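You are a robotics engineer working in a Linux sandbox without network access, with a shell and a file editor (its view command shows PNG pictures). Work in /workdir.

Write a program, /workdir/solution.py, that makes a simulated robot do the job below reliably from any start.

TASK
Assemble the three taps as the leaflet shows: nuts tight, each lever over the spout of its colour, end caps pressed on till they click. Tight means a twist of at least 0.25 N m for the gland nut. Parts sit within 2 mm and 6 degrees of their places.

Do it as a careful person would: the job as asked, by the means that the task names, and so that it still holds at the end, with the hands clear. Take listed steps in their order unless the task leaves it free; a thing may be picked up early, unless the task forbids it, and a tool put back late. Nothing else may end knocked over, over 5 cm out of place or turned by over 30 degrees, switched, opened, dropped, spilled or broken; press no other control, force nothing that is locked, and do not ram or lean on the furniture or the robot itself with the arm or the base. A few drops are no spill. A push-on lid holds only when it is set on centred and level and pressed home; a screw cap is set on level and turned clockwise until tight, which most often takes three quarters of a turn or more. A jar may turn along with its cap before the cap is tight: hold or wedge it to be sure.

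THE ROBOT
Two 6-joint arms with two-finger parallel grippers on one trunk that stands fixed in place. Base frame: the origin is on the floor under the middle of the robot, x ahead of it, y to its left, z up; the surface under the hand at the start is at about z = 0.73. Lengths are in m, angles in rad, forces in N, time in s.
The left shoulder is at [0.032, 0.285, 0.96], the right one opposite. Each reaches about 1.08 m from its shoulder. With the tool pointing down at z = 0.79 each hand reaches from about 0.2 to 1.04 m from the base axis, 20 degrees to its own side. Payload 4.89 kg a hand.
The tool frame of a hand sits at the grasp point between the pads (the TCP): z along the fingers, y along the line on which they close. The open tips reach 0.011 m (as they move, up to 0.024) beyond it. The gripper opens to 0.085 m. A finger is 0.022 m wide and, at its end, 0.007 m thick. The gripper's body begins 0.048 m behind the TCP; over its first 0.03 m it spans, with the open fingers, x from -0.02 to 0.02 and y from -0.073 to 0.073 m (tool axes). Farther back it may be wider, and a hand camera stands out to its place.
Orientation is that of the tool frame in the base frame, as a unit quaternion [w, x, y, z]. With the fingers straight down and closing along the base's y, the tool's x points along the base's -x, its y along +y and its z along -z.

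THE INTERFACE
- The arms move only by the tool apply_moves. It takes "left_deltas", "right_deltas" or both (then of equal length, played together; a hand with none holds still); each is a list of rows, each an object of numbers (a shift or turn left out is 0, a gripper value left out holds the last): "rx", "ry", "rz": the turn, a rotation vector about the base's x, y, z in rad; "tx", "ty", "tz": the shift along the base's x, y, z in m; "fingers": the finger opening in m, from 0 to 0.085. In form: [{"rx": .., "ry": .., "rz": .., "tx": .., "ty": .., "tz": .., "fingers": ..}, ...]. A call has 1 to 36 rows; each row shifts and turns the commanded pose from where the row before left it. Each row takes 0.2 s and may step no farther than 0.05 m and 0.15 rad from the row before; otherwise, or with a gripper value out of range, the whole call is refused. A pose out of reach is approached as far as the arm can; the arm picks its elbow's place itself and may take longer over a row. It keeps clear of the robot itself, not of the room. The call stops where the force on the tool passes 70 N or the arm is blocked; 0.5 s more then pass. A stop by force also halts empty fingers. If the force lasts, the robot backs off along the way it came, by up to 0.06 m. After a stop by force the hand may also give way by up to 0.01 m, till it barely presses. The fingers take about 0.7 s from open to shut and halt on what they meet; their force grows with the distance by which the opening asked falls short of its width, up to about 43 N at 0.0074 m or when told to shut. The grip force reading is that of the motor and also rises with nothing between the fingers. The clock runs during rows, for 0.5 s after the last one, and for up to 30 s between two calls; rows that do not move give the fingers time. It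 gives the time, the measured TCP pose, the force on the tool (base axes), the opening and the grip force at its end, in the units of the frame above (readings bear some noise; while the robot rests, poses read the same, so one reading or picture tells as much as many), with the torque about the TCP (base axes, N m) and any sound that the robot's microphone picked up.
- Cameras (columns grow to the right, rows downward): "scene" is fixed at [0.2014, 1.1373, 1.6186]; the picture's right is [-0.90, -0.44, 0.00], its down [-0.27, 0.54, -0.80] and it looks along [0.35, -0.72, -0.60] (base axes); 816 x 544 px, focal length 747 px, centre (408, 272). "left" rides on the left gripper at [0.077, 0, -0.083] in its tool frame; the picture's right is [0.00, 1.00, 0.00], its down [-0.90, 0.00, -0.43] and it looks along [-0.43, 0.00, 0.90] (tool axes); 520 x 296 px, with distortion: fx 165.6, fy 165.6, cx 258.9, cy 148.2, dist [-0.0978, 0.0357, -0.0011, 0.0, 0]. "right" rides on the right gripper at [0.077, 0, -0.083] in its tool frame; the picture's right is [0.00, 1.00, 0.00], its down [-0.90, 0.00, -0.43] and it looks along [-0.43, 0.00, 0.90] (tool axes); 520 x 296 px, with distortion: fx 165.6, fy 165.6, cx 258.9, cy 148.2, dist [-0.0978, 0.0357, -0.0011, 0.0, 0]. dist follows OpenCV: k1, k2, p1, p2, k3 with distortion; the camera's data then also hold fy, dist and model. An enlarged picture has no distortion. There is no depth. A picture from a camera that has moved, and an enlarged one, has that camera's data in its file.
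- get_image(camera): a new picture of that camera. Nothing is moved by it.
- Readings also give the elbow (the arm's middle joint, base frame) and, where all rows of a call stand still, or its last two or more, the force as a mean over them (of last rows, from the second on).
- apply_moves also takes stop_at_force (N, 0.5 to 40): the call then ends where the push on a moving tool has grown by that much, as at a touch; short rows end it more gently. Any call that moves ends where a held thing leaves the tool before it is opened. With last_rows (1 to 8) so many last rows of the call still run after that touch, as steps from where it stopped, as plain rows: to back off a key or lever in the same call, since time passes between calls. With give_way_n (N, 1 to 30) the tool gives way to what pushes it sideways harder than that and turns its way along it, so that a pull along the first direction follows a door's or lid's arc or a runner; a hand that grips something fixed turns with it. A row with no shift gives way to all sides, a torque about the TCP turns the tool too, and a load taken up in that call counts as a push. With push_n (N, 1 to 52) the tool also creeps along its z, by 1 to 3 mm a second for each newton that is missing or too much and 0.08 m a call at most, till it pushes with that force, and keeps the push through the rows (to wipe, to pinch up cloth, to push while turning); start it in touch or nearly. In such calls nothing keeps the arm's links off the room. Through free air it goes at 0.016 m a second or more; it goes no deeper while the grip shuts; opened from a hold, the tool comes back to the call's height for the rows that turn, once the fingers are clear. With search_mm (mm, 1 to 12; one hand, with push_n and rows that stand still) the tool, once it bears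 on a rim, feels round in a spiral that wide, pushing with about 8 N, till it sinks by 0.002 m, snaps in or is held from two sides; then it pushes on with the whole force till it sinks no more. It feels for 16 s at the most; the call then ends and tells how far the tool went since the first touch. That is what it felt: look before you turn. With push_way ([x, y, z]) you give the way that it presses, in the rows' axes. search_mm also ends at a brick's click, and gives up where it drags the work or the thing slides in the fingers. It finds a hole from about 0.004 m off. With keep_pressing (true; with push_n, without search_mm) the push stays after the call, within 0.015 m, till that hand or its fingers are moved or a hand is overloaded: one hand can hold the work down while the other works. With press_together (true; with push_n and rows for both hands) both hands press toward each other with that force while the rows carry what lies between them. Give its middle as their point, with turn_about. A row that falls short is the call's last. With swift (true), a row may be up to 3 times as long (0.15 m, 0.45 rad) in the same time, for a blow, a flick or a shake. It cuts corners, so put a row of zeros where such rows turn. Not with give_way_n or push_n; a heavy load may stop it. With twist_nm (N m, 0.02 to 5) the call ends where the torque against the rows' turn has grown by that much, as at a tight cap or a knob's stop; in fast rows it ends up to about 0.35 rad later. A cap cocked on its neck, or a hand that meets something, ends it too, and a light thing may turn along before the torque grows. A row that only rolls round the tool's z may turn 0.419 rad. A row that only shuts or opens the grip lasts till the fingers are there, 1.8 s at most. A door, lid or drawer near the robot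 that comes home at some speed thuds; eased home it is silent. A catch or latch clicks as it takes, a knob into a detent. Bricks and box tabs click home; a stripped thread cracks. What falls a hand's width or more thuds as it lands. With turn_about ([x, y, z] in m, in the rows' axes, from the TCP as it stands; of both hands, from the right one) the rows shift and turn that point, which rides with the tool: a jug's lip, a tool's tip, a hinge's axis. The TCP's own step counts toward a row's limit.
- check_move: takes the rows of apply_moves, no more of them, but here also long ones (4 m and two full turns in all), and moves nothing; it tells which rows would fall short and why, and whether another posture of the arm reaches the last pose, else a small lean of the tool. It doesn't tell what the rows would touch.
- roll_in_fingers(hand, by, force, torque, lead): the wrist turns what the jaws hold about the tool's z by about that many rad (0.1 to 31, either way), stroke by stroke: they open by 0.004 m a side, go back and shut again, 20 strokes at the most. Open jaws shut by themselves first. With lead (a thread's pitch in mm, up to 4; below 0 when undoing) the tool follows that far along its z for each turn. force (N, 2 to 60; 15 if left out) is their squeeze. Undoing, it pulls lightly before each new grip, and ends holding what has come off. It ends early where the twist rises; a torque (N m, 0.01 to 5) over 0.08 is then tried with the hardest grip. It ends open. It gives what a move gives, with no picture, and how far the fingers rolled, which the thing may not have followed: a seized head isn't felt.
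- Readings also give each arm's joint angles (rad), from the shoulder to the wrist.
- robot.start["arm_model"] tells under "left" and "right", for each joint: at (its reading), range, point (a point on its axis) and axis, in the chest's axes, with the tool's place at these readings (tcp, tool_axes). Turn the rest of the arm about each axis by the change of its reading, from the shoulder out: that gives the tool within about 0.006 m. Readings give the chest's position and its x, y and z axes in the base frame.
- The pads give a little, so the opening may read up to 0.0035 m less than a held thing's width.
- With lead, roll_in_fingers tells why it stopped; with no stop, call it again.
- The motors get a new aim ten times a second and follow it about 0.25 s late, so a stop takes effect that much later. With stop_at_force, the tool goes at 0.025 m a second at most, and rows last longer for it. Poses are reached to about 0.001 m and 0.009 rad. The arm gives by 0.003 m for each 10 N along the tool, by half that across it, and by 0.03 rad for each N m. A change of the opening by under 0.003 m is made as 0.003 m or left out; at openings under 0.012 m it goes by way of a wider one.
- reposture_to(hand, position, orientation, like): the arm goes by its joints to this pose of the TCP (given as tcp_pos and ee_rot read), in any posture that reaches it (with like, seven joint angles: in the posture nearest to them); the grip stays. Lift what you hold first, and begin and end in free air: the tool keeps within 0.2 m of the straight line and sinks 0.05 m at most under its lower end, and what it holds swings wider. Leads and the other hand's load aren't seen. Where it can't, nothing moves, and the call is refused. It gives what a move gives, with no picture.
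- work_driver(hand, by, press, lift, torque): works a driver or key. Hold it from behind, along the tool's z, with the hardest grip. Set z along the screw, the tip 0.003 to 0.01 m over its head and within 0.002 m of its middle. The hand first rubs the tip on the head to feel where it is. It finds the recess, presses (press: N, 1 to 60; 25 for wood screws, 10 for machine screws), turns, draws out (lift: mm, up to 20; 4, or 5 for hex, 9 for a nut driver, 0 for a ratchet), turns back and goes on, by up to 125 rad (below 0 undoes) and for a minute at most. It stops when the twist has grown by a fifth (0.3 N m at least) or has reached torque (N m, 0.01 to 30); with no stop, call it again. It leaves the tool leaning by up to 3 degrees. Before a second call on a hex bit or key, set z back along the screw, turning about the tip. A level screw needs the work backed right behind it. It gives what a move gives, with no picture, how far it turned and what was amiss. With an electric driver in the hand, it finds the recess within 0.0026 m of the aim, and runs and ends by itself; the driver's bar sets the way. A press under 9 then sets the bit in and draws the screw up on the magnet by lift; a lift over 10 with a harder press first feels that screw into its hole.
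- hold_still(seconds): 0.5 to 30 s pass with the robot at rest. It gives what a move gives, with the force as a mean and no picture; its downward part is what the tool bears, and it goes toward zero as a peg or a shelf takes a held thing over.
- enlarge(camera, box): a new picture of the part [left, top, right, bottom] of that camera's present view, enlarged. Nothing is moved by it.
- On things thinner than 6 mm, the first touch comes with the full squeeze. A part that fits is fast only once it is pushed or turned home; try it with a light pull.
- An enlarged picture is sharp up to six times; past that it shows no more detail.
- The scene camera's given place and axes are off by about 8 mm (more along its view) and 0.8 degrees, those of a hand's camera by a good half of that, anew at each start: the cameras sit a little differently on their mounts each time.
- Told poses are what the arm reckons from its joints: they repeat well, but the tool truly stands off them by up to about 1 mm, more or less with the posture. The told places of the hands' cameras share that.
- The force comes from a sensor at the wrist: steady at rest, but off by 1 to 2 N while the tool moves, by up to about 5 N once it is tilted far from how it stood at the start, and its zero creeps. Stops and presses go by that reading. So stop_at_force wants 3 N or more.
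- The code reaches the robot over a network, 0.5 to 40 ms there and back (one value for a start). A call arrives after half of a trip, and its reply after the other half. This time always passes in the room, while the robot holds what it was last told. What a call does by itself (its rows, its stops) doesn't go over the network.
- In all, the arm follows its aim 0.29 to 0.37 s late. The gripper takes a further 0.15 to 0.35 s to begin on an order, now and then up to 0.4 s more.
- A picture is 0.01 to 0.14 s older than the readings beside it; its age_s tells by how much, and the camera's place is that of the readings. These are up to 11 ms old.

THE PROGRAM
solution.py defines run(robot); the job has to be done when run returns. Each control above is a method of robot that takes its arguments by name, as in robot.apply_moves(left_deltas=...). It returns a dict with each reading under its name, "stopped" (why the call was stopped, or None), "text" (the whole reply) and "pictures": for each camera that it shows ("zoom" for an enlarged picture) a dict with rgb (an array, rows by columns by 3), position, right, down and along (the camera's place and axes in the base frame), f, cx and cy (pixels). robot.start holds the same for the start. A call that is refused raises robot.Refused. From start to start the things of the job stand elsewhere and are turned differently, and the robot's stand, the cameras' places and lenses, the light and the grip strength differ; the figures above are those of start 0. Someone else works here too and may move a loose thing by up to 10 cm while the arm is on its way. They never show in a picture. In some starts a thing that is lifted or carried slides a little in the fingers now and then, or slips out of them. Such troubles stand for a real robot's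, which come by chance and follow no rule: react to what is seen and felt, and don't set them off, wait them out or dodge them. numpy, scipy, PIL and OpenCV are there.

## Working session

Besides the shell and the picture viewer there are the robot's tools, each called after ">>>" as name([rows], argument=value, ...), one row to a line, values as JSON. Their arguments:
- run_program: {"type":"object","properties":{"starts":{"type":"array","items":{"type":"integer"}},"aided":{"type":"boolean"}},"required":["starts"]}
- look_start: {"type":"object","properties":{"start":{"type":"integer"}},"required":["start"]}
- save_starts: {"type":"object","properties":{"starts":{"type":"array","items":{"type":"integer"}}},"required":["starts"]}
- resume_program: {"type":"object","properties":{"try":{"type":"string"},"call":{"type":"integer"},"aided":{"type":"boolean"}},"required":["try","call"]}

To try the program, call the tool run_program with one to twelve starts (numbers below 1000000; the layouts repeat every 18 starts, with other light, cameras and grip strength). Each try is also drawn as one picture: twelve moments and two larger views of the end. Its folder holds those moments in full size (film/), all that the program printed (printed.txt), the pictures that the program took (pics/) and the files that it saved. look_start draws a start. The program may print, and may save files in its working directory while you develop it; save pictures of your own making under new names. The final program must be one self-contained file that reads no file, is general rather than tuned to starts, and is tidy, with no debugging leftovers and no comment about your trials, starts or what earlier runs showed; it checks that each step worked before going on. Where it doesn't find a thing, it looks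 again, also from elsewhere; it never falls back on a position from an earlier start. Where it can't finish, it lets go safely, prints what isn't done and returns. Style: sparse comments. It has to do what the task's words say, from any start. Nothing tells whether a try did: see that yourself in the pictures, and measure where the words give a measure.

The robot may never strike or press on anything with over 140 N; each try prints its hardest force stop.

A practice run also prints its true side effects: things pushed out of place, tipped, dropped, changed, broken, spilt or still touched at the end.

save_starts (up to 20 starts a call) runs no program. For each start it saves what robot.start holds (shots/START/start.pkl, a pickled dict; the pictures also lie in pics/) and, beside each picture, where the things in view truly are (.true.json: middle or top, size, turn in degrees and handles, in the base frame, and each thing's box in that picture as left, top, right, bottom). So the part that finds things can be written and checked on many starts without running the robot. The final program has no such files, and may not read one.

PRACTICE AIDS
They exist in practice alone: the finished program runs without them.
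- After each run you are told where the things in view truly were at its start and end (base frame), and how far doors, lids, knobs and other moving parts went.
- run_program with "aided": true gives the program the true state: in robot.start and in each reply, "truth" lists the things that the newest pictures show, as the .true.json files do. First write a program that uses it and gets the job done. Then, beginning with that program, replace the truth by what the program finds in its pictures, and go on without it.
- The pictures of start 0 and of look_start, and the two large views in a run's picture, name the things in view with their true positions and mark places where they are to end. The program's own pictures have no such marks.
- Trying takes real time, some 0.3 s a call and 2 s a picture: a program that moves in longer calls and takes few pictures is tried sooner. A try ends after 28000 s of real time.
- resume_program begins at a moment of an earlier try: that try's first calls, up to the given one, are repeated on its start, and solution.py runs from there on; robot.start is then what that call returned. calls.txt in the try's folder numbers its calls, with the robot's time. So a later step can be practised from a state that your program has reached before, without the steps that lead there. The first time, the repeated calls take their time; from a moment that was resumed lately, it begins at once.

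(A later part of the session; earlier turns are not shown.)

```bash
cd /workdir && cat src/60_job.py; cat dev/trace.py dev/build.sh dev/show.py dev/util.py
```

```text
# ---------------------------------------------------------------- the job

TORQUE = 0.4
RING_SQUEEZE = 0.024
CALIBRATION_POSES = (  # facing, lean, ahead, aside, height
    (0, 0, 0.05, 0, 0.10), (0, -0.4, 0, 0, 0.12), (0, 0.5, -0.04, 0, 0.12), (1.3, 0, 0.02, 0, 0.09),
    (2.6, 0, 0.04, 0, 0.09), (0.6, 0, 0, 0.09, 0.12), (0, 0, 0.03, 0, 0.22), (-0.6, 0, 0, -0.09, 0.12),
    (-1.3, 0, 0.02, 0, 0.09), (-2.6, 0, 0.04, 0, 0.09))


class Job:
    def __init__(self, robot):
        readings = dict(robot.start)
        self.robot = robot
        self.arms = [Arm(robot, readings, side) for side in ("left", "right")]
        self.worker, self.helper = self.arms
        self.parked = set()
        self.bench = Bench(rough_mat(robot.start["pictures"]["scene"]))

    # ------------------------------------------------------------ getting about

    def park(self, arm):
        if arm not in self.parked:
            place = [arm.base[0] + 0.36, arm.base[1] * 1.43, TABLE + 0.32]
            self.travel(arm, pose(place, downward(0)), alone=False)
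            self.parked.add(arm)

    def travel(self, arm, goal, opening=None, alone=True):
        """Takes the hand to the goal, over whatever stands between."""
        if alone:
            self.park(self.arms[arm is self.arms[0]])
        self.parked.discard(arm)
        room, start = Room(self.bench), arm.tool
        boxes = arm.bulk(max(arm.opening, opening or 0))
        best = None
        for rise in (None, 0, 0.02, 0.04, 0.07, 0.1, 0.14, 0.18):
            route = [goal]
            if rise is not None:
                level = max(start[2, 3], goal[2, 3]) + rise
                route = [arm.within_reach(shifted(T, (level - T[2, 3]) * UP)) for T in (start, goal)] + route
            margin = min(room.clearance(T, boxes) for T in arm.course(route, 0.015)[len(route) // 2])
            if best is None or margin > best[0] + MM:
                best = margin, route
            if margin > 0.018:
                break
        stopped = arm.go(*best[1], fingers=opening)
        if not stopped and np.linalg.norm(arm.tool[:3, 3] - goal[:3, 3]) > 0.003:
            stopped = arm.go(goal)
        if stopped:
            raise Trouble(f"the {arm.side} arm {stopped}")

    def free(self, arm, tool, gap=0.012):
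        return Room(self.bench).clearance(tool, arm.bulk(arm.opening)) > gap and arm.reaches(tool)

    def look(self, arm, point, radius):
        view = arm.look(point, radius)
        if self.bench.taps:
            view.hiders.append((BAR, self.bench.bar))
        return view

    # ------------------------------------------------------------ looking round

    def overlook(self, points, arms):
        """Pictures from well above these points, each by the nearest of the arms."""
        views = []
        for arm in arms[::-1]:
            for point in points:
                if arm is not min(arms, key=lambda other: apart(other.base, point)):
                    continue
                facing = 0.4 * arm.outward(point)
                ideal = pose([*point[:2] + 0.04 * along(facing)[:2], TABLE + 0.25], downward(facing))
                nearer = (shifted(ideal, -back * along(arm.outward(point))) for back in np.arange(0, 0.3, 0.02))
                tool = next((T for T in nearer if self.free(arm, T, 0.05)), None)
                if tool is not None:
                    self.travel(arm, tool, None if arm.load else 0.085)
                    views.append(self.look(arm, point, 0.125))
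        return views

    def tiles(self, shift=0.0):
        mat = self.bench.mat
        across, lengthwise = mat.half + [-0.02, 0.02] + shift
        columns = np.linspace(-lengthwise, lengthwise, 2 + int(2 * lengthwise / 0.25))
        rows = np.linspace(-across, across + 0.02, 3)
        return carry(mat.T, [(x, y, 0) for k, y in enumerate(columns) for x in rows[::(-1) ** k]])

    def calibrate(self, arm, marks):
        """Looks at the marks, (shape, pose) each, from all round; solves for the camera's mount and their places."""
        first = np.array([T[:3, 3] for _, T in marks])
        places, middle, sights = first, first.mean(0), []

        def misfit(x):
            errors = [x[:6] / np.repeat([4 * MM, 0.5 * DEG], 3), (x[6:] - first.ravel()) / (15 * MM)]
            for view, index, uv in sights:
                view.remount(x[:6])
                place = x[6 + 3 * index:9 + 3 * index]
                error = (view.pixel(place) - uv) / view.scale(place) / (0.25 * MM)
                errors.append(error / (1 + error @ error / 16) ** 0.25)
            return np.concatenate(errors)

        for facing, lean, ahead, aside, height in CALIBRATION_POSES:
            facing += arm.outward(middle)
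            place = middle + spin(facing) @ [ahead, aside, height]
            place[2] = max(place[2], TABLE + 0.13)
            tool = arm.within_reach(pose(place, downward(facing, lean)))
            if not self.free(arm, tool, 0.025):
                continue
            self.travel(arm, tool)
            for index, (shape, T) in enumerate(marks):
                if arm.sees(arm.tool, places[index], 0.02):
                    view = arm.look(places[index], 0.036)
                    T, score = locate(shape, [pose(places[index], T[:3, :3])], [view], 0.015, [0.02] * 3 + [0.01] * 3)
                    if score > 0.35:
                        sights.append((view, index, view.pixel(T[:3, 3])))
            x = least_squares(misfit, np.r_[arm.mount, places.ravel()], x_scale=MM).x
            arm.mount[:], places = x[:6], x[6:].reshape(-1, 3)
        errors = np.abs(misfit(np.r_[arm.mount, places.ravel()])[6 + places.size:])
        if len(sights) < 5 * len(marks) or np.percentile(errors, 90) > 2.5:
            arm.mount[:] = 0
            raise Trouble(f"the {arm.side} camera could not be checked")
        arm.calibrated = True
        return places

    def survey(self, shift):
        """Finds the mat, the leaflet, the bar and the parts."""
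        bench = self.bench
        views = self.overlook(self.tiles(shift), self.arms)
        if not bench.find_bar(views):
            raise Trouble("the bar is not to be seen")
        if not any(arm.calibrated for arm in self.arms):
            self.worker, self.helper = sorted(self.arms, key=lambda arm: max(apart(arm.base, T[:3, 3]) for T in bench.taps))
            bench.set_taps(self.calibrate(self.worker, [(HOUSING, tap) for tap in bench.taps]))
        if not self.helper.calibrated:
            bench.survey_floor(views)
            bench.note_parts([view for view in views if view.mount is self.helper.mount])
            marks = [part for part in bench.parts if not part.kind.keyed and part.score > 0.8 and part.tilt < 3 * DEG]
            for part in sorted(marks, key=lambda part: abs(apart(self.helper.base, part.middle) - 0.6))[:2]:
                with contextlib.suppress(Trouble):
                    self.calibrate(self.helper, [(part.kind.shape, part.T)])
                    break
        for view in views:
            view.remount(view.mount)
        bench.survey_floor(views)
        bench.note_parts(views)

    def search(self, *points):
        """Looks again for parts round these points."""
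        arms = [self.worker] if all(apart(self.worker.base, point) < 0.95 for point in points) else self.arms
        spots = [np.r_[point[:2] + [ahead, 0], MAT_TOP] for point in points for ahead in (-0.06, 0.06)]
        self.bench.note_parts(self.overlook(spots, arms))

    def inspect(self, arm, part, grasp):
        """Measures the part from two sides, ending over it."""
        hover, views = above(grasp, part), []
        asides = (shifted(hover, spin(facing_of(hover)) @ [ahead, aside, up]) for up in (0.01, 0.04, 0.08)
                  for ahead, aside in ((0.06, 0), (0.03, 0.06), (0.03, -0.06), (0, 0.07), (0, -0.07)))
        aside = next((T for T in asides if arm.sees(T, part.middle, 0.01) and self.free(arm, T, 0.02)), None)
        for tool in [aside] * (aside is not None) + [hover]:
            self.travel(arm, tool, grasp.opening)
            views.append(self.look(arm, part.middle, part.kind.size + 0.018))
        self.bench.parts.remove(part)
        seen = measure(part, views, self.bench.mat)
        if seen is None:
            raise Missing(f"the {part.kind.name} is not where it was", part.middle)
        self.bench.parts.append(seen)
        return seen

    def sight_tap(self, index, tool):
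        """Measures the tap's place from near this pose of the tool, past what the hand holds."""
        arm, bench = self.worker, self.bench
        stack, tap = STACKS[bench.stages[index]], bench.taps[index]
        top = tap[:3, 3] + 0.015 * UP * (bench.stages[index] > 0)

        def in_sight(T):
            points, _ = stack.edges(tap, arm.eye(T))
            return arm.sees(T, top, 0.015) * np.mean(unhidden(points, arm.eye(T), arm.hiders(T)))

        poses = [arm.within_reach(shifted(tool, spin(facing_of(tool)) @ [ahead, aside, up])) for up in (0.04, 0.07)
                 for ahead, aside in ((0, 0), (0.035, 0), (0.065, 0), (0.02, 0.05), (0.02, -0.05))]
        self.travel(arm, max((T for T in poses if self.free(arm, T)), key=lambda T: min(in_sight(T), 0.85), default=poses[0]))
        T, score = locate(stack, [tap], [self.look(arm, top, 0.04)], 0.012, [0.02, 0.02, 0.0003, 0.001, 0.001, 0.03])
        if score < 0.33:
            return False
        moved = (T - tap)[:3, 3] * [1, 1, 0]
        bench.taps[index] = shifted(tap, moved)
        return np.linalg.norm(moved) < 0.004

    def find_bar_again(self):
        middle = self.bench.bar[:3, 3]
        near = [np.r_[middle[:2] + [x, y], MAT_TOP] for x, y in ((-0.1, -0.1), (0.1, -0.1), (0.1, 0.1), (-0.1, 0.1))]
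        if not self.bench.find_bar(self.overlook(near, [self.worker])):
            raise Missing("the bar is not where it was")

    # ------------------------------------------------------------ taking and setting down

    def pick(self, arm, part, grasp):
        kind, hover = part.kind, above(grasp, part)
        self.travel(arm, hover, grasp.opening)
        if abs(arm.opening - grasp.opening) > 0.003:
            arm.grip(grasp.opening)
        if arm.go(grasp.tool, stride=0.004, stop_at_force=5):
            arm.go(arm.tool @ pose(-MM * UP))
        if pad_cover(kind, part.T, arm.tool) > 2 * MM:
            arm.grip(RING_SQUEEZE if kind is RINGS else 0)
            arm.load = Load(kind, centred(kind, inverse(arm.tool) @ part.T))
        self.bench.parts.remove(part)
        if not arm.holds():
            self.let_go(arm, grasp.opening, hover)
            raise Missing(f"the {kind.name} was missed", part.middle)
        arm.go(shifted(arm.tool, 0.012 * UP), arm.within_reach(shifted(hover, 0.005 * UP)), stride=0.02)
        self.check_load(arm)

    def let_go(self, arm, opening, then):
        arm.grip(opening)
        arm.load = None
        arm.go(arm.within_reach(then), stride=0.02)

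    def check_load(self, arm):
        """Measures how the part sits between the fingers."""
        kind, held = arm.load
        if arm.holds():
            view = arm.look(carry(arm.tool @ held, kind.middle), kind.size + 0.014)
            view.hiders = view.hiders[:1]
            T, score = measure_held(kind, held, arm.tool, view)
            if score > 0.45 * kind.usual:
                arm.load = Load(kind, T)
                return
        raise Trouble(f"the {kind.name} is not in the hand as it was")

    def placing(self, arm, part, load, upright):
        """Where the arm can set the part down so that the worker can go on with it."""
        spots = free_spots(self.bench, self.worker, part)
        spots = [spot for spot in spots if apart(arm.base, spot) < 0.9][:24:2]
        return next((tool for spot in spots for tool in placings(arm, load, spot, self.bench, self.worker, upright)), None)

    def set_down(self, arm, tool):
        kind = arm.load.kind
        self.travel(arm, shifted(tool, 0.03 * UP))
        before = arm.load.T
        self.check_load(arm)
        arm.go(shifted(tool @ before @ inverse(arm.load.T), 0.008 * UP), stride=0.02)
        arm.touch(-0.016 * UP, 4)
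        T = arm.tool @ arm.load.T
        self.let_go(arm, kind.width + 0.013, arm.tool @ pose(-(0.03 + 0.5 * kind.height) * UP))
        self.bench.parts.append(Part(kind, T, [arm.look(carry(T, kind.middle), kind.size + 0.02)]))
        self.bench.parts[-1].score = 1.2

    def plan(self, part, index):
        """The arm, its grasp, and the pose for setting the part down first where it cannot go straight to the tap."""
        def load(grasp):
            return Load(part.kind, inverse(grasp.tool) @ part.T)

        if part.tilt < 45 * DEG:
            for grasp in itertools.islice(grasps(self.worker, part, self.bench, square=True), 6):
                if next(fittings(self.worker, load(grasp), self.bench.taps[index]), None) is not None:
                    return self.worker, grasp, None
        choices = [(arm, grasp) for arm in (self.worker, self.helper) if apart(arm.base, part.middle) < 1.12
                   for grasp in itertools.islice(grasps(arm, part, self.bench), 30)]
        choices.sort(key=lambda choice: choice[1].cost)
        for upright in (True, False)[:1 + (part.tilt > 45 * DEG)]:
            for arm, grasp in choices:
                lean = abs(grasp.pitch) if upright else abs(math.pi / 2 - abs(grasp.pitch))
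                tool = self.placing(arm, part, load(grasp), upright) if lean < 56 * DEG else None
                if tool is not None:
                    return arm, grasp, tool
        return None

    def fetch(self, index):
        """Gets the tap's next part into the worker's hand."""
        kind = KINDS[self.bench.stages[index]]
        colour = self.bench.colours[index] if kind is LEVERS else None
        parts = [part for part in self.bench.loose(kind) if colour in (None, part.colour)]
        if not parts:
            raise Missing(f"no {colour or 'further'} {kind.name} is to be seen")
        parts.sort(key=lambda part: part.failures + part.tilt + apart(self.worker.base, part.middle))
        part, plan = next(((part, plan) for part in parts if (plan := self.plan(part, index))), (None, None))
        for _ in range(8):
            if plan is None:
                break
            arm = plan[0]
            part = self.inspect(arm, part, plan[1])
            if colour not in (None, part.colour):
                raise Trouble("that lever has another colour")
            plan = self.plan(part, index)
            if plan is None or plan[0] is not arm:
                continue
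            self.pick(arm, part, plan[1])
            if plan[2] is None:
                return
            self.set_down(arm, plan[2])
            part = self.bench.parts[-1]
            plan = self.plan(part, index)
        raise Missing(f"the {kind.name} cannot be taken where it lies")

    # ------------------------------------------------------------ fitting

    def foot(self, index):
        """The height of the held part's foot over the tap's rim."""
        return (self.worker.tool @ self.worker.load.T)[2, 3] - self.bench.taps[index][2, 3]

    def fitting(self, index):
        tool = next(fittings(self.worker, self.worker.load, self.bench.taps[index]), None)
        if tool is None:
            raise Trouble("the tap is out of reach")
        return tool

    def lower(self, index):
        """Lowers the held part onto the tap until it is home."""
        arm = self.worker
        kind = arm.load.kind
        home = kind.seat + (0.008 if kind is NUTS else 0.0028)
        for _ in range(5):
            if not self.sight_tap(index, self.fitting(index)):
                self.find_bar_again()
                self.sight_tap(index, self.fitting(index))
            self.check_load(arm)
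            if between(arm.load.T[:3, 2], -UP) > 12 * DEG or pad_cover(kind, arm.load.T, np.eye(4)) < 2 * MM:
                break
            tool = self.fitting(index)
            self.travel(arm, arm.within_reach(shifted(tool, 0.02 * UP)))
            arm.settle(tool, arm.load.T[:3, 3])
            arm.touch((kind.seat - entry(kind) - 0.008) * UP)
            if arm.holds():
                arm.push(8)
            if arm.holds() and self.foot(index) > home:
                arm.push(10, search_mm=3)
            if arm.holds() and self.foot(index) < home:
                return
            arm.go(shifted(arm.tool, (entry(kind) + 0.01 - self.foot(index)) * UP), stride=0.01)
            self.check_load(arm)
        raise Trouble(f"the {kind.name} does not go home")

    def tighten(self, index):
        arm, tap = self.worker, self.bench.taps[index]
        nut = arm.tool @ arm.load.T
        if np.hypot(*arm.load.T[:2, 3]) > 0.0015 or between(arm.tool[:3, 2], -UP) > 1.5 * DEG:
            arm.grip(NUTS.width + 0.016)
            arm.settle(pose([*nut[:2, 3], nut[2, 3] + 0.0245], downward(facing_of(arm.tool))), [0, 0, 0.02])
        arm.load = None
        for _ in range(4):
            reply = arm.call("roll_in_fingers", hand=arm.side, by=25, force=25, torque=TORQUE, lead=2)
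            if "twist" in (reply["stopped"] or ""):
                return
        raise Trouble("the gland nut does not come tight")

    def press_cap(self, index):
        arm = self.worker
        arm.sounds.clear()
        arm.push(26)
        self.let_go(arm, CAPS.width + 0.013, shifted(arm.tool, 0.03 * UP))
        for force in (26, 40):
            if arm.sounds:
                return
            arm.grip(0)
            top = self.bench.taps[index][:3, 3] + (CAPS.seat + CAPS.height) * UP
            arm.settle(pose(top + (tip_reach(0) + 0.01) * UP, downward(facing_of(arm.tool))), [0, 0, tip_reach(0)])
            arm.touch(-0.016 * UP)
            arm.push(force)
            arm.go(shifted(arm.tool, 0.03 * UP))

    def seated(self, index):
        """Whether the picture shows the tap's next part in its place."""
        arm, tap, stage = self.worker, self.bench.taps[index], self.bench.stages[index]
        kind = KINDS[stage]
        expected = tap @ pose(kind.seat * UP)
        view = self.look(arm, carry(expected, [0, 0, 0.7 * kind.height]), kind.size + 0.015)
        view.hiders.append((STACKS[stage], tap))
        T, score = locate(kind.shape, [expected], [view], 0.006, [0.001, 0.001, 0.005, 0.01, 0.01, 0.1])
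        off = inverse(expected) @ T
        return score > 0.5 * kind.usual and np.abs(off[:3, 3]).max() < 0.003

    def mount(self, index):
        """Puts the next part on the tap."""
        arm = self.worker
        self.fetch(index)
        kind = arm.load.kind
        self.lower(index)
        if kind is NUTS:
            self.tighten(index)
        if kind is CAPS:
            self.press_cap(index)
        clear = self.bench.taps[index][2, 3] + 0.095
        self.let_go(arm, max(arm.opening, kind.width + 0.013), shifted(arm.tool, (clear - arm.tool[2, 3]) * UP))
        if not self.seated(index):
            print("NOT SEATED?")
        self.bench.stages[index] += 1

    def recover(self, trouble):
        """Empties the hands and looks again for what went astray."""
        points = list(trouble.args[1:])
        for arm in self.arms:
            if arm.load and arm.holds():
                part = Part(arm.load.kind, arm.tool @ arm.load.T, [arm.look(arm.tool[:3, 3], 0.05)])
                tool = self.placing(arm, part, arm.load, True)
                self.set_down(arm, tool)
            elif arm.load:
                self.bench.fallen.add(arm.load.kind)
                points.append(arm.tool[:3, 3])
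                arm.load = None
        if points:
            self.search(*points)
        elif isinstance(trouble, Missing):
            self.survey(np.random.uniform(0, 0.06))

    def assemble(self):
        self.survey(0)
        for stage, index in itertools.product(range(len(KINDS)), range(3)):
            for _ in range(6):
                if self.bench.stages[index] != stage:
                    break
                try:
                    self.mount(index)
                except Trouble as trouble:
                    print("TROUBLE", trouble)
                    self.recover(trouble)
        for arm in self.arms:
            self.park(arm)


def run(robot):
    Job(robot).assemble()


# ---- dev tracing
import pickle, time, traceback
np.set_printoptions(precision=1, suppress=True, linewidth=200, legacy='1.25')
LOG = []; JOB = []; T0 = time.time()
def dbg(*a):
    with open('trace.txt', 'a') as f: print('%6.0f' % (JOB[0].arms[0].readings['clock'] if JOB else 0), *a, file=f)
def keep(tag, shape, T, views):
    with open('log.pkl', 'ab') as f:
        pickle.dump((tag, shape.__dict__, T, [{**v.__dict__, 'smooth': None, 'fields': {}, 'rgb': v.rgb.astype(np.uint8), 'hiders': [(h.__dict__, p) for h, p in v.hiders]} for v in views]), f)
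def pp(p): return '%s %s tilt%.0f yaw%.0f s%.2f w%.2f sh%.2f' % (p.kind.name, p.middle * 1000, p.tilt / DEG, heading(p.T[:3, 0]) / DEG, p.score, p.warmth, p.shade)
def wrap(owner, name, after=None, before=None):
    f = owner[name] if isinstance(owner, dict) else getattr(owner, name)
    def g(*a, **k):
        if before: before(*a, **k)
        r = f(*a, **k)
        if after: after(r, *a, **k)
        return r
    if isinstance(owner, dict): owner[name] = g
    else: setattr(owner, name, g)
G = globals(); LAST = {}
wrap(G, 'locate', lambda r, shape, guesses, views, *a: LAST.update(r=r, shape=shape, guess=guesses[0], views=views))
def last(tag):
    keep(tag, LAST['shape'], LAST['r'][0], LAST['views']); o = inverse(LAST['guess']) @ LAST['r'][0]
    return 'off %s rot %s score %.2f' % (o[:3, 3] * 1000, turn_vector(o) / DEG, LAST['r'][1])
wrap(Job, '__init__', lambda r, s, robot: JOB.append(s))
wrap(Job, 'calibrate', lambda r, s, arm, marks: dbg('calibrated', arm.side, arm.mount * 1000, r.ravel() * 1000))
def _notes(r, s, views):
    dbg('parts:', len(s.parts), 'mat', s.mat.T[:2, 3] * 1000, s.mat.half * 2000, 'leaflet', np.array(s.leaflet_span) * 1000)
    for p in sorted(s.parts, key=lambda p: KINDS.index(p.kind)): dbg('    ', pp(p))
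wrap(Bench, 'note_parts', _notes)
wrap(Bench, 'find_bar', lambda r, s, views: dbg('find_bar', r, s.taps and (s.bar[:3, 3] * 1000, round(heading(s.bar[:3, 0]) / DEG, 1), s.colours, s.bands(np.array([T[:3, 3] for T in s.taps]), views) * 100)))
def _measure(r, part, views, mat):
    T = r.T if r else LAST['r'][0]; keep('measure ' + part.kind.name + ('' if r else ' FAIL'), part.kind.shape, T, views)
    dbg('  measured', pp(r or Part(part.kind, T, views)), [round(float(agreement(part.kind.shape, T, [v])), 2) for v in views], 'moved %.1f' % (apart(T[:3, 3], part.T[:3, 3]) * 1000), '' if r else 'FAIL')
wrap(G, 'measure', _measure)
def _held(r, kind, held, tool, view):
    keep('held ' + kind.name, kind.shape, tool @ r[0], [view])
    dbg('  held', r[0][:3, 3] * 1000, 'd', (r[0] - held)[:3, 3] * 1000, 'tilt %.1f' % (between(r[0][:3, 2], -UP) / DEG), 'score %.2f' % r[1])
wrap(G, 'measure_held', _held)
wrap(Job, 'mount', before=lambda s, i: dbg('MOUNT', KINDS[s.bench.stages[i]].name, i, 'real %.0f cpu %.0f' % (time.time() - T0, time.process_time())))
wrap(Job, 'pick', before=lambda s, arm, part, g: dbg('  pick', arm.side, 'facing %.0f pitch %.0f open %.0f cost %.2f' % (facing_of(g.tool) / DEG, g.pitch / DEG, g.opening * 1000, g.cost)))
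wrap(Job, 'set_down', lambda r, s, arm, tool, *a: dbg('  set down', arm.side, pp(s.bench.parts[-1])))
wrap(Job, 'sight_tap', lambda r, s, i, tool: dbg('  tap', r, last('tap')))
wrap(Job, 'seated', lambda r, s, i: dbg('  seated', r, last('seated ' + KINDS[s.bench.stages[i]].name)))
wrap(Job, 'recover', before=lambda s, t: dbg('TROUBLE', t))
def _call(r, arm, control, **k):
    opts = {a: b for a, b in k.items() if not a.endswith('deltas') and a != 'hand'}
    rows = k.get(arm.side + '_deltas', [])
    extra = [l for l in r['text'].split('\n') if l and not l.startswith(('left_', 'right_', 'chest', 'clock', 'left joints'))]
    if opts or extra or (len(rows) == 1 and list(rows[0]) == ['fingers']):
        s = JOB[0]; foot = ''
        if arm.load and s.bench.taps:
            p = (arm.tool @ arm.load.T)[:3, 3]; t = min(s.bench.taps, key=lambda T: apart(T[:3, 3], p))
            foot = 'foot %s' % ((p - t[:3, 3]) * 1000) if apart(t[:3, 3], p) < 0.02 else 'z %.1f' % (p[2] * 1000)
        else: foot = 'tcp %s' % (arm.tool[:3, 3] * 1000)
        opts.pop('push_way', None)
        dbg('   ', opts or (rows[0] if len(rows) == 1 else 'move'), foot, 'F', arm.reading('wrist_force'), 'o %.1f g %.0f' % (arm.opening * 1000, arm.reading('gripper_force')), [e.replace('the force on the tool changed by as much as was asked; the commanded pose now lies on the row\'s line, as far along as the tool got', 'touch')[:150] for e in extra] or '')
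wrap(Arm, 'call', _call)
#!/bin/bash
# build.sh [extra dev files...] : concatenates src (+ extras) into solution.py
cd /workdir; cat src/*.py > dev/lib.py; cat dev/lib.py "$@" > solution.py; python3 -m py_compile solution.py
import sys,re; sys.path.insert(0,'/workdir/dev')
from util import *
run,pat=sys.argv[1:3]; a=int(sys.argv[3]) if len(sys.argv)>3 else 0; n=int(sys.argv[4]) if len(sys.argv)>4 else 12
L=loadlog(glob.glob(f'/workdir/runs/{run}*/log.pkl')[0],lambda t:re.search(pat,t))
ims=[]
for k,(t,s,T,vs) in enumerate(L):
    for v in vs: ims.append((k,t,s,T,v))
print(len(L),len(ims))
ims=[label(overlay(v,[(s,T)],1,330),f'{k} {t}') for k,t,s,T,v in (ims[a:a+n] if a+n else ims[a:])]
msheet(ims,4)
import sys,pickle,json,glob,time; sys.path.insert(0,'/workdir/dev')
from lib import *
from PIL import Image
np.set_printoptions(precision=2,suppress=True,linewidth=160,legacy='1.25')
def revive(d):
    v=View.__new__(View); v.__dict__=dict(d); v.rgb=v.rgb.astype(np.float32); v.smooth=cv2.GaussianBlur(v.rgb,(0,0),0.8); v.fields={}; return v
def loadview(f,mount=np.zeros(6)):
    d=json.load(open(f[:-4]+'.json')); d['rgb']=np.array(Image.open(f).convert('RGB')); return View(d,mount)
def gam(im,g=0.7): return (255*(np.clip(im,0,255)/255.)**g).astype(np.uint8)
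def overlay(v,items,scale=1,crop=None):
    im=gam(cv2.resize(v.rgb,None,fx=scale,fy=scale,interpolation=cv2.INTER_CUBIC))
    for sh,T in items:
        for u in (v.trace(sh,T)[1]+.5)*scale-.5:
            x,y=int(round(u[0])),int(round(u[1])); im[y:y+1+(scale>1.2),x:x+1+(scale>1.2)]=(255,0,0)
    if crop:
        c=int(np.clip(v.pixel(items[0][1][:3,3])[0]*scale,crop*scale/2,im.shape[1]-crop*scale/2)); im=im[:,c-int(crop*scale/2):c+int(crop*scale/2)]
    return im
def msheet(ims,cols,out='/tmp/m.png'):
    h=max(i.shape[0] for i in ims); w=max(i.shape[1] for i in ims)
    W=np.zeros((h*((len(ims)+cols-1)//cols),w*cols,3),np.uint8)
    for k,i in enumerate(ims): W[k//cols*h:k//cols*h+i.shape[0],k%cols*w:k%cols*w+i.shape[1]]=i
    Image.fromarray(W).save(out)
def tilts(T,amounts=(12,24)):
    return [T]+[pose(T[:3,3],turn(a*DEG*along(k*math.pi/4))@T[:3,:3]) for a in amounts for k in range(8)]
def mkshape(d):
    s=Shape.__new__(Shape); s.__dict__=d; return s
def loadlog_old(f):
    out=[]
    for t,s,T,vs in pickle.load(open(f,'rb')):
        vs=[revive(v) for v in vs]
        for v in vs: v.hiders=[(mkshape(h),p) for h,p in v.hiders]
        out.append((t,mkshape(s),T,vs))
    return out
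def label(im,t):
    im=np.ascontiguousarray(im); cv2.putText(im,t,(2,12),0,.42,(255,255,0)); return im
def loadlog(f,want=lambda t:True):
    out=[]
    with open(f,'rb') as h:
        while True:
            try: t,s,T,vs=pickle.load(h)
            except EOFError: break
            if not want(t): continue
            vs=[revive(v) for v in vs]
            for v in vs: v.hiders=[(mkshape(h_),p) for h_,p in v.hiders]
            out.append((t,mkshape(s),T,vs))
    return out
```

```bash
cd /workdir && ls runs | tail -20; grep -v "right joints allow" runs/011_start0/trace.txt | cut -c1-230 | sed -n 1,150p
```

```text
002_start2
003_start2
004_start2
006_start6
007_start11
007_start12
007_start15
007_start3
007_start6
007_start9
008_start9
009_start9
010_start9
011_start0
    36 find_bar True (array([752.1, 140.7, 825.5]), -70.2, ['white', 'orange', 'blue'], array([  5.4,  40.7, -23.5]))
    64 calibrated left [ 1.6 -1.1  1.4 -2.9  0.4 -3.9] [720.  231.  826.  752.5 141.7 826.1 784.9  52.6 826.3]
    64 parts: 13 mat [756.7 133.1] [350.3 923.2] leaflet [-250.  220.]
    64      sealing ring [810.8   9.9 741.1] tilt0 yaw0 s0.61 w0.05 sh0.60
    64      gland nut [796.4  83.9 747.7] tilt1 yaw0 s0.73 w0.36 sh0.89
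    64      collar [ 891. -144.  742.] tilt0 yaw-0 s1.10 w-0.14 sh2.09
    64      collar [750.3 -75.8 742.2] tilt0 yaw0 s1.01 w0.04 sh2.59
    64      collar [ 886.5 -333.3  739.1] tilt16 yaw-0 s0.98 w-0.05 sh0.34
    64      collar [701.7 125.9 743. ] tilt0 yaw0 s0.73 w0.07 sh1.33
    64      lever [ 715.5 -175.7  742.3] tilt1 yaw-80 s1.15 w0.05 sh2.33
    64      lever [907.5 -35.  742.9] tilt0 yaw3 s1.07 w-0.33 sh1.38
    64      lever [ 703.1 -253.6  742.9] tilt0 yaw27 s1.07 w0.49 sh2.09
    64      lever [748.1  31.  743.8] tilt0 yaw-75 s0.62 w0.06 sh0.47
    64      end cap [644.5 -82.4 742.4] tilt0 yaw0 s0.89 w0.05 sh1.84
    64      end cap [ 643.  -243.7  742.4] tilt0 yaw0 s0.82 w0.05 sh1.45
    64      end cap [ 648.  -189.3  742.5] tilt0 yaw-0 s0.77 w-0.01 sh1.29
   108 calibrated right [ 4.9  2.3 -4.7 -4.5 -2.5 -2.3] [ 644.5 -238.2  739.2]
   108 parts: 26 mat [758.  135.6] [350.5 918.9] leaflet [-250.  220.]
   108      cartridge [852.3 486.1 773.7] tilt0 yaw-100 s1.20 w0.48 sh0.78
   108      cartridge [931.8 407.  773.9] tilt0 yaw-154 s1.05 w0.48 sh0.72
   108      sealing ring [728.1 555.9 741.5] tilt0 yaw-0 s1.15 w0.05 sh0.59
   108      sealing ring [889.2 269.7 741. ] tilt0 yaw0 s1.12 w0.04 sh0.54
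   108      sealing ring [806.7 575.9 741.1] tilt0 yaw0 s1.11 w0.02 sh0.49
   108      sealing ring [811.8  16.6 741.1] tilt0 yaw0 s0.61 w0.06 sh0.61
   108      gland nut [594.5 384.6 743.3] tilt9 yaw0 s1.13 w0.40 sh2.06
   108      gland nut [660.2 477.2 746.7] tilt0 yaw0 s1.10 w0.36 sh1.60
   108      gland nut [658.8 552.7 746.7] tilt0 yaw0 s1.08 w0.36 sh2.21
   108      gland nut [716.2 190.  747.8] tilt1 yaw0 s0.76 w0.34 sh0.85
   108      gland nut [754.  256.2 748.1] tilt0 yaw0 s0.60 w0.37 sh0.95
   108      collar [750.1 -71.6 742.6] tilt0 yaw-0 s1.10 w0.03 sh0.89
   108      collar [ 893.  -139.6  743. ] tilt0 yaw0 s1.08 w-0.13 sh2.10
   108      collar [ 888.3 -328.5  739.9] tilt16 yaw-0 s0.98 w-0.05 sh0.34
   108      lever [ 715.5 -175.7  742.3] tilt1 yaw-80 s1.15 w0.05 sh2.33
   108      lever [908.3 -30.8 743.4] tilt0 yaw3 s1.07 w-0.37 sh1.44
   108      lever [ 704.8 -248.   743.5] tilt1 yaw27 s1.07 w0.34 sh2.17
   108      lever [766.7  93.6 743.9] tilt0 yaw15 s0.72 w0.05 sh1.43
   108      lever [691.6 257.2 744. ] tilt0 yaw118 s0.72 w0.04 sh2.04
   108      lever [746.6 189.8 744.1] tilt0 yaw5 s0.68 w0.05 sh1.46
   108      lever [684.4 208.6 743.8] tilt0 yaw105 s0.67 w0.04 sh0.50
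   108      end cap [646.3 -77.4 742.5] tilt0 yaw-0 s0.89 w0.05 sh1.85
   108      end cap [ 645.5 -237.7  742.5] tilt0 yaw0 s0.82 w0.05 sh1.45
   108      end cap [ 650.1 -186.1  742.6] tilt0 yaw0 s0.76 w-0.01 sh1.30
   108      end cap [698.7 134.7 742.5] tilt0 yaw-0 s0.74 w0.07 sh1.67
   108      end cap [729.1 276.9 743.3] tilt0 yaw-0 s0.60 w0.05 sh1.70
   108 MOUNT cartridge 0 real 130 cpu 52
   147   measured cartridge [853.  485.1 772.6] tilt0 yaw-100 s1.27 w0.42 sh0.65 [0.68, 0.64] moved 1.4 
   147   pick left facing -0 pitch 0 open 29 cost 0.01
   153     {'stop_at_force': 5} tcp [852.6 485.  790.4] F [ 0.4 -0.3  0.1] o 29.1 g 0 
   155     {'fingers': 0.0} tcp [852.2 485.7 790.3] F [ 0.5 -0.7  0.6] o 15.6 g 42 
   157   held [-1.2  0.8 54.1] d [-0.5  0.8  0. ] tilt 0.4 score 0.63
   159   tap True off [ 0.2  0.1 -0.1] rot [-0. -0. -0.] score 0.87
   159   held [-1.5  0.4 53.9] d [-0.3 -0.4 -0.3] tilt 0.4 score 0.65
   165     {'stop_at_force': 5.0} foot [  0.7   0.  -27.6] F [1.4 0.8 1.1] o 15.6 g 43 ['stopped in row 14 (left hand): touch']
   166     {'push_n': 8} foot [  0.7  -0.  -27.7] F [1.8 1.7 6.7] o 15.6 g 43 
   168     {'fingers': 0.0288} foot [  0.8  -0.  -27.6] F [-0.1  0.1  0.1] o 28.4 g 0 
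   170   seated True off [ 0.1 -0.4  1.3] rot [ 0.1 -0.   1.5] score 0.61
   170 MOUNT cartridge 1 real 170 cpu 54
   174   measured cartridge [931.8 406.3 774.1] tilt0 yaw-154 s1.32 w0.47 sh0.50 [0.71, 0.66] moved 0.8 
   174   pick left facing -0 pitch 0 open 29 cost 0.00
   179     {'stop_at_force': 5} tcp [931.9 405.9 791.9] F [-0.6  0.   0.4] o 28.4 g 0 
   181     {'fingers': 0.0} tcp [931.9 405.9 792. ] F [-0.8  0.1  0.8] o 15.9 g 43 
   183   held [-0.9  1.  54.4] d [-0.7  1.   0.2] tilt 0.8 score 0.62
   186   tap True off [-0.  -0.4 -0. ] rot [0. 0. 0.] score 0.80
   186   held [-0.2 -1.4 54.6] d [ 0.6 -2.4  0.2] tilt 1.1 score 0.60
   192     {'stop_at_force': 5.0} foot [ -0.1  -0.4 -26.9] F [ 0.  -0.2  1. ] o 15.9 g 43 ['stopped in row 13 (left hand): touch']
   193     {'push_n': 8} foot [ -0.   -0.4 -26.9] F [-1.4  0.6  7.2] o 15.9 g 42 
   195     {'fingers': 0.0288} foot [  0.   -0.4 -26.9] F [0.  0.  0.5] o 28.4 g 0 
   196   seated True off [0.3 0.6 0.7] rot [ 0.  -0.1  0.5] score 0.65
   196 MOUNT cartridge 2 real 195 cpu 57
   196 TROUBLE no further cartridge is to be seen
   232 find_bar True (array([752.1, 143. , 825.3]), -70.0, ['white', 'orange', 'blue'], array([  4.6,  44.4, -27.9]))
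   232 parts: 21 mat [757.7 136. ] [350.  919.2] leaflet [-250.  220.]
   232      cartridge [778.  353.2 773.6] tilt0 yaw160 s1.07 w0.43 sh1.24
   232      sealing ring [728.4 555.6 741.4] tilt0 yaw-0 s1.16 w0.05 sh0.59
   232      sealing ring [889.3 269.8 741.1] tilt0 yaw0 s1.12 w0.04 sh0.54
   232      sealing ring [806.9 575.7 741.1] tilt0 yaw0 s1.11 w0.02 sh0.51
   232      gland nut [593.3 384.3 746.9] tilt0 yaw-0 s1.12 w0.38 sh2.39
   232      gland nut [660.6 477.1 746.7] tilt0 yaw0 s1.10 w0.35 sh1.55
   232      gland nut [658.5 552.8 746.6] tilt0 yaw0 s1.08 w0.35 sh1.98
   232      collar [ 892.6 -139.4  742.9] tilt0 yaw0 s1.08 w-0.14 sh2.20
   232      collar [750.3 -71.8 742.6] tilt0 yaw-0 s1.02 w0.02 sh0.83
   232      collar [ 888.2 -328.9  740. ] tilt16 yaw0 s1.00 w-0.07 sh0.32
   232      collar [813.4   2.3 743. ] tilt0 yaw0 s0.67 w0.06 sh1.66
   232      lever [ 715.5 -175.7  742.3] tilt1 yaw-80 s1.15 w0.05 sh2.33
   232      lever [908.2 -30.7 743.3] tilt0 yaw3 s1.07 w-0.37 sh1.44
   232      lever [ 705.2 -248.   743.3] tilt1 yaw27 s1.06 w0.32 sh2.18
   232      lever [827.4  34.8 743.9] tilt0 yaw-167 s0.81 w0.05 sh1.34
   232      lever [691.6 257.2 744. ] tilt0 yaw118 s0.72 w0.04 sh2.04
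   232      lever [684.4 208.6 743.8] tilt0 yaw105 s0.67 w0.04 sh0.50
   232      lever [735.6 270.8 743.9] tilt0 yaw14 s0.65 w0.04 sh1.66
   232      end cap [646.6 -77.8 742.5] tilt0 yaw-0 s0.89 w0.02 sh1.58
   232      end cap [ 645.2 -237.7  742.5] tilt0 yaw0 s0.85 w0.03 sh1.39
   232      end cap [ 650.7 -186.1  742.5] tilt0 yaw-0 s0.79 w-0.04 sh1.46
   232 MOUNT cartridge 2 real 264 cpu 96
   266   measured cartridge [778.2 353.  773.6] tilt0 yaw159 s1.31 w0.44 sh0.77 [0.67, 0.69] moved 0.3 
   266   pick left facing -0 pitch 0 open 29 cost 0.01
   271     {'stop_at_force': 5} tcp [778.3 353.  792. ] F [ 0.2 -0.4  0.6] o 28.4 g 0 
   272     {'fingers': 0.0} tcp [778.3 353.  791.8] F [ 0.3 -0.3  0.6] o 15.9 g 43 
   274   held [-0.9  1.2 54.6] d [-0.9  1.2  0.1] tilt 0.5 score 0.60
   278   tap True off [3.5 0.3 0. ] rot [0. 0. 0.] score 0.77
   278   held [ 0.1  0.1 54.4] d [ 1.  -1.1 -0.2] tilt 0.5 score 0.60
   286     {'stop_at_force': 5.0} foot [ -0.4  -0.4 -26.2] F [ 0.3 -0.1  0.4] o 15.9 g 43 ['stopped in row 13 (left hand): touch']
   288     {'push_n': 8} foot [ -0.3  -0.5 -26.3] F [-1.2  0.6  7.8] o 15.9 g 43 
   290     {'fingers': 0.0288} foot [ -0.2  -0.5 -26.2] F [ 0.1 -0.2  0. ] o 28.4 g 0 
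   291   seated True off [-0.2 -0.3  1.8] rot [ 0.2 -0.1 -0.5] score 0.55
   291 MOUNT sealing ring 0 real 305 cpu 98
   297   measured sealing ring [728.4 555.7 742.8] tilt0 yaw0 s0.94 w-0.06 sh0.46 [0.7, 0.69] moved 0.1 
   297   pick left facing 15 pitch 0 open 42 cost 0.01
   300     {'stop_at_force': 5} tcp [728.2 556.8 764.3] F [0.2 0.5 0.1] o 41.6 g 0 
   302     {'fingers': 0.024} tcp [728.3 556.6 764.8] F [-0.4  1.1  1. ] o 25.6 g 6 
   303   held [-3.2  1.2 31. ] d [-3.3  1.2  4.9] tilt 0.3 score 0.51
   306   tap True off [1.7 0.1 0. ] rot [0.  0.  0.2] score 0.72
   306   held [-2.9 -0.3 30.7] d [ 0.3 -1.5 -0.3] tilt 1.1 score 0.53
   306 TROUBLE the sealing ring does not go home
   308   held [-2.5  1.4 30.7] d [ 0.4  1.7 -0. ] tilt 1.2 score 0.50
   311     {'stop_at_force': 4} z 733.5 F [-0.5  0.4 -0.3] o 25.2 g 6 ['stopped in row 6 (left hand): touch']
   312     {'fingers': 0.0415} z 733.5 F [-0.4  0.4  0. ] o 42.0 g 0 
   313   set down left sealing ring [754.8 406.7 737.6] tilt1 yaw-16 s1.20 w-0.08 sh0.49
   313 MOUNT sealing ring 0 real 329 cpu 100
   317   measured sealing ring [806.9 575.8 742. ] tilt0 yaw-0 s0.96 w-0.05 sh0.43 [0.67, 0.76] moved 0.1 
   317   pick left facing 15 pitch 0 open 42 cost 0.01
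   320     {'stop_at_force': 5} tcp [807.5 575.4 763.6] F [0.2 0.4 0.5] o 42.0 g 0 
   322     {'fingers': 0.024} tcp [807.5 575.4 763.8] F [ 0.4 -0.1  1.1] o 25.6 g 6 
   323   held [-1.1  0.3 28.4] d [-1.6  0.3  2.5] tilt 0.1 score 0.51
   326   tap True off [-0.2  0.2  0. ] rot [0.  0.  0.2] score 0.72
   326   held [-0.4  0.4 28.3] d [ 0.8  0.1 -0.1] tilt 0.4 score 0.55
   332     {'stop_at_force': 5.0} foot [-0.2  0.  21.1] F [-0.7  0.4 -0.2] o 28.8 g 19 ['stopped in row 12 (left hand): touch']
   334     {'push_n': 8} foot [0.1 0.  7.3] F [ 0.1 -0.1  0.3] o 28.8 g 20 
   343     {'push_n': 10, 'search_mm': 3} foot [ 1.7  0.9 -2.5] F [-1.6 -0.9  1.4] o 28.4 g 19 ['the left tool went since the first touch: [0.0015, 0.0012, -0.0008]', 'stopped in row 5 (left hand): it sank and bears again, or is h
   345     {'fingers': 0.0415} foot [ 2.2  1.2 -3. ] F [-0.6 -0.1 -0.1] o 41.6 g 0 
   346   seated True off [-1.8  0.8  2.2] rot [-0.1 -0.1  0. ] score 0.71
   346 MOUNT sealing ring 1 real 370 cpu 101
   351   measured sealing ring [889.2 269.6 741.9] tilt0 yaw0 s0.94 w0.04 sh0.50 [0.81, 0.58] moved 0.3 
   351   pick left facing -15 pitch 0 open 42 cost 0.01
   355     {'stop_at_force': 5} tcp [889.3 269.1 764. ] F [ 0.5 -0.2 -0.1] o 41.6 g 0 
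   356     {'fingers': 0.024} tcp [889.3 269.  764.3] F [ 0.5 -0.2  0.4] o 25.2 g 5 
   357   held [-6.   0.5 34.1] d [-6.3  0.5  7.6] tilt 4.6 score 0.49
   360   tap True off [ 0.6 -0.2  0. ] rot [-0.  -0.   0.5] score 0.68
   360   held [-6.2  0.4 34.2] d [-0.2 -0.1  0.1] tilt 4.5 score 0.55
   360 TROUBLE the sealing ring does not go home
   362   held [-6.6  1.1 34.2] d [-0.4  0.7  0. ] tilt 4.8 score 0.48
   365     {'stop_at_force': 4} z 729.6 F [-0.5  0.   2.4] o 25.2 g 5 
   367     {'fingers': 0.0415} z 728.6 F [ 0.5 -0.2  0.1] o 42.0 g 0 
   368   set down left sealing ring [834.6 325.5 733.7] tilt1 yaw8 s1.20 w-0.05 sh0.50
   368 MOUNT sealing ring 1 real 393 cpu 104
   368 TROUBLE the sealing ring cannot be taken where it lies
   411 find_bar True (array([752.9, 142.4, 825.3]), -70.0, ['white', 'orange', 'blue'], array([  5.1,  37.3, -29. ]))
   411 parts: 17 mat [756.3 136.1] [350.6 919.5] leaflet [-260.  210.]
   411      sealing ring [751.9 406.8 741.6] tilt0 yaw-0 s1.15 w0.04 sh0.58
   411      sealing ring [829.3 326.  741. ] tilt0 yaw0 s1.08 w0.03 sh0.51
```

```bash
cd /workdir && grep -v "right joints allow" runs/011_start0/trace.txt | grep -v "^ *[0-9]*      [a-z]" | cut -c1-200 | awk '$1>560' | grep -n "MOUNT\|TROUBLE\|held\|seated\|push\|pick\|set down\|roll\|torque" | sed -n 1,140p | cut -c1-190
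```

```text
2:   563   held [-6.2 -0.2 33.6] d [-5.6 -0.4  7.7] tilt 4.1 score 0.54
3:   563 TROUBLE the sealing ring does not go home
4:   566   held [-6.3  0.3 33.6] d [-0.2  0.5  0. ] tilt 4.1 score 0.49
7:   571   set down left sealing ring [630.3  27.3 733.8] tilt0 yaw-35 s1.20 w-0.14 sh0.41
8:   571 MOUNT sealing ring 2 real 645 cpu 191
9:   571 TROUBLE the sealing ring cannot be taken where it lies
12:   616 MOUNT sealing ring 2 real 734 cpu 245
14:   652   pick left facing -30 pitch 0 open 42 cost 0.01
17:   658   held [-6.9  1.  33.8] d [-6.7  1.   7.7] tilt 4.8 score 0.53
19:   661   held [-6.9  0.3 33.9] d [ 0.1 -0.7  0.1] tilt 4.9 score 0.52
20:   661 TROUBLE the sealing ring does not go home
21:   664   held [-7.1  0.3 34.2] d [-0.2  0.   0.3] tilt 4.7 score 0.49
24:   670   set down left sealing ring [630.5  26.7 733.6] tilt0 yaw-4 s1.20 w-0.12 sh0.40
25:   670 MOUNT sealing ring 2 real 775 cpu 247
26:   670 TROUBLE the sealing ring cannot be taken where it lies
29:   716 MOUNT sealing ring 2 real 883 cpu 322
31:   753   pick left facing -30 pitch 0 open 42 cost 0.01
34:   759   held [-6.6  0.5 32.6] d [-6.4  0.5  7.7] tilt 5.0 score 0.53
36:   762   held [-6.8  0.6 32.5] d [-0.2  0.1 -0. ] tilt 5.2 score 0.52
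37:   762 TROUBLE the sealing ring does not go home
38:   766   held [-6.5  0.9 32.7] d [0.3 0.3 0.1] tilt 5.0 score 0.46
41:   771   set down left sealing ring [630.6  27.4 733.9] tilt1 yaw-5 s1.20 w-0.11 sh0.43
42:   771 MOUNT gland nut 0 real 919 cpu 323
44:   776   pick left facing -0 pitch 0 open 56 cost 0.01
47:   784   held [ 0.1  1.2 25. ] d [-0.1  1.2  0. ] tilt 1.0 score 0.76
49:   786   held [ 0.4  0.8 24.8] d [ 0.3 -0.3 -0.2] tilt 1.2 score 0.74
51:   798     {'push_n': 8} foot [-0.7 -0.4 -2.8] F [-4.9 -0.4  6.6] o 42.8 g 43 
52:   866     {'by': 25, 'force': 25, 'torque': 0.4, 'lead': 2} tcp [721.5 230.1 843.9] F [-0.3  0.   0.2] o 64.0 g 0 ['fingers rolled: 18.326', 'strokes: 7']
53:   891     {'by': 25, 'force': 25, 'torque': 0.4, 'lead': 2} tcp [721.3 230.  844.1] F [-0.3  0.5 -0.3] o 64.0 g 0 ['fingers rolled: 0.262', 'strokes: 2', 'stopped: the twist at the wrist
55:   893   seated True off [ 0.2 -0.8 -0.7] rot [-0.3  0.2  0. ] score 0.80
56:   893 MOUNT gland nut 1 real 1051 cpu 325
58:   898   pick left facing -0 pitch 0 open 56 cost 0.01
61:   905   held [ 0.4  0.8 23.4] d [ 0.2  0.8 -0.5] tilt 0.1 score 0.74
63:   910   held [ 0.9  1.  23.9] d [0.4 0.2 0.5] tilt 0.8 score 0.72
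65:   918     {'push_n': 8} foot [-0.   0.1 -3.6] F [-1.8  0.7  8.2] o 42.8 g 42 
66:   986     {'by': 25, 'force': 25, 'torque': 0.4, 'lead': 2} tcp [753.4 140.7 841.7] F [-0.1  0.5 -0.5] o 64.0 g 0 ['fingers rolled: 18.326', 'strokes: 7']
67:  1013     {'by': 25, 'force': 25, 'torque': 0.4, 'lead': 2} tcp [753.1 140.5 841.7] F [-0.1  0.2 -0.4] o 64.0 g 0 ['fingers rolled: 1.85', 'strokes: 3', 'stopped: the twist at the wrist 
69:  1015   seated True off [-0.7 -0.6 -0.7] rot [-0.2  0.4  0. ] score 0.79
70:  1015 MOUNT collar 0 real 1206 cpu 327
72:  1020   pick left facing -75 pitch 0 open 51 cost 0.07
75:  1027   held [-0.3 -0.2 25. ] d [-0.4 -0.2  0.5] tilt 0.6 score 0.69
77:  1031   held [-0.8  0.8 25.1] d [-0.6  1.   0.2] tilt 0.8 score 0.74
79:  1042     {'push_n': 8} foot [ 0.6  0.  12.7] F [-1.2  0.8  7.1] o 38.0 g 43 
81:  1045   seated True off [0.1 0.2 0.4] rot [ 0.1 -0.1  0. ] score 0.84
82:  1045 MOUNT collar 1 real 1236 cpu 329
84:  1057   pick right facing 15 pitch 0 open 51 cost 0.01
85:  1068   held [-0.9  0.9 24.8] d [-0.4  0.9  0. ] tilt 0.4 score 0.75
86:  1070   held [-1.2  0.7 24.9] d [-0.3 -0.2  0.1] tilt 0.5 score 0.74
87:  1075   set down right collar [709.9 -91.8 744.5] tilt1 yaw12 s1.20 w-0.18 sh2.64
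89:  1088   pick left facing -45 pitch 0 open 51 cost 0.01
92:  1095   held [-0.1  0.3 24.3] d [-0.1  0.3 -0. ] tilt 1.0 score 0.71
94:  1098   held [-0.5  0.8 24.6] d [-0.4  0.5  0.3] tilt 1.0 score 0.75
96:  1109     {'push_n': 8} foot [ 0.1  0.  12.1] F [-1.4  1.1  6.9] o 37.2 g 42 
98:  1112   seated True off [-0.5 -0.   0.2] rot [ 0.1 -0.  -0. ] score 0.85
99:  1112 MOUNT lever 0 real 1297 cpu 336
101:  1116   pick left facing 11 pitch 0 open 40 cost 0.09
104:  1123   held [ 0.5  1.2 25.6] d [0.2 1.2 0.2] tilt 0.1 score 0.80
106:  1128   held [ 0.3  0.9 25.7] d [-0.1 -0.3  0.1] tilt 0.3 score 0.78
108:  1136     {'push_n': 8} foot [-0.1  0.1 24.7] F [-1.3  0.4  6.7] o 26.8 g 43 
110:  1139   seated True off [-0.4  0.3  0.2] rot [ 0.1 -0.1  1. ] score 0.82
111:  1139 MOUNT lever 1 real 1325 cpu 338
113:  1145   pick left facing -63 pitch 0 open 40 cost 0.03
116:  1151   held [-0.3 -0.1 26. ] d [-0.7 -0.1  0.7] tilt 0.2 score 0.73
118:  1155   held [-1.1 -1.5 26.5] d [-0.8 -1.4  0.4] tilt 0.2 score 0.79
120:  1164     {'push_n': 8} foot [ 0.2  0.1 24.1] F [-1.6  1.   7.5] o 26.8 g 43 
122:  1167   seated True off [ 0.2 -0.5  1.7] rot [0.1 0.  1.9] score 0.69
123:  1167 MOUNT end cap 0 real 1355 cpu 339
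125:  1175   pick left facing -45 pitch 0 open 32 cost 0.01
128:  1181   held [-0.4  0.6 26.3] d [-0.7  0.6  0.2] tilt 0.4 score 0.63
130:  1185   held [-1.   0.7 26.3] d [-0.6  0.1 -0. ] tilt 0.5 score 0.64
132:  1190     {'push_n': 8} foot [ 0.2  0.  40.2] F [-1.6  0.5  6.3] o 18.8 g 42 
133:  1192     {'push_n': 26} foot [ 0.7 -0.2 36.8] F [-6.4  0.9 25.3] o 18.8 g 43 ['heard: snap']
136:  1197   seated True off [0.1 0.  0.2] rot [ 0.1 -0.   0. ] score 0.82
137:  1197 MOUNT end cap 1 real 1392 cpu 342
139:  1204   pick left facing -45 pitch 0 open 32 cost 0.00
142:  1210   held [ 1.   0.7 26. ] d [-0.3  0.7  0.4] tilt 0.2 score 0.69
144:  1213   held [ 0.8  0.6 26.3] d [-0.3 -0.1  0.3] tilt 0.3 score 0.63
146:  1218     {'push_n': 8} foot [ 0.3 -0.8 39.9] F [-1.8  0.9  7.5] o 18.4 g 43 
147:  1220     {'push_n': 26} foot [ 0.5 -1.2 36.7] F [-5.3 -0.8 24.8] o 18.8 g 43 ['heard: snap']
150:  1225   seated True off [1.4 0.2 0.3] rot [ 0.  0. -0.] score 0.77
```

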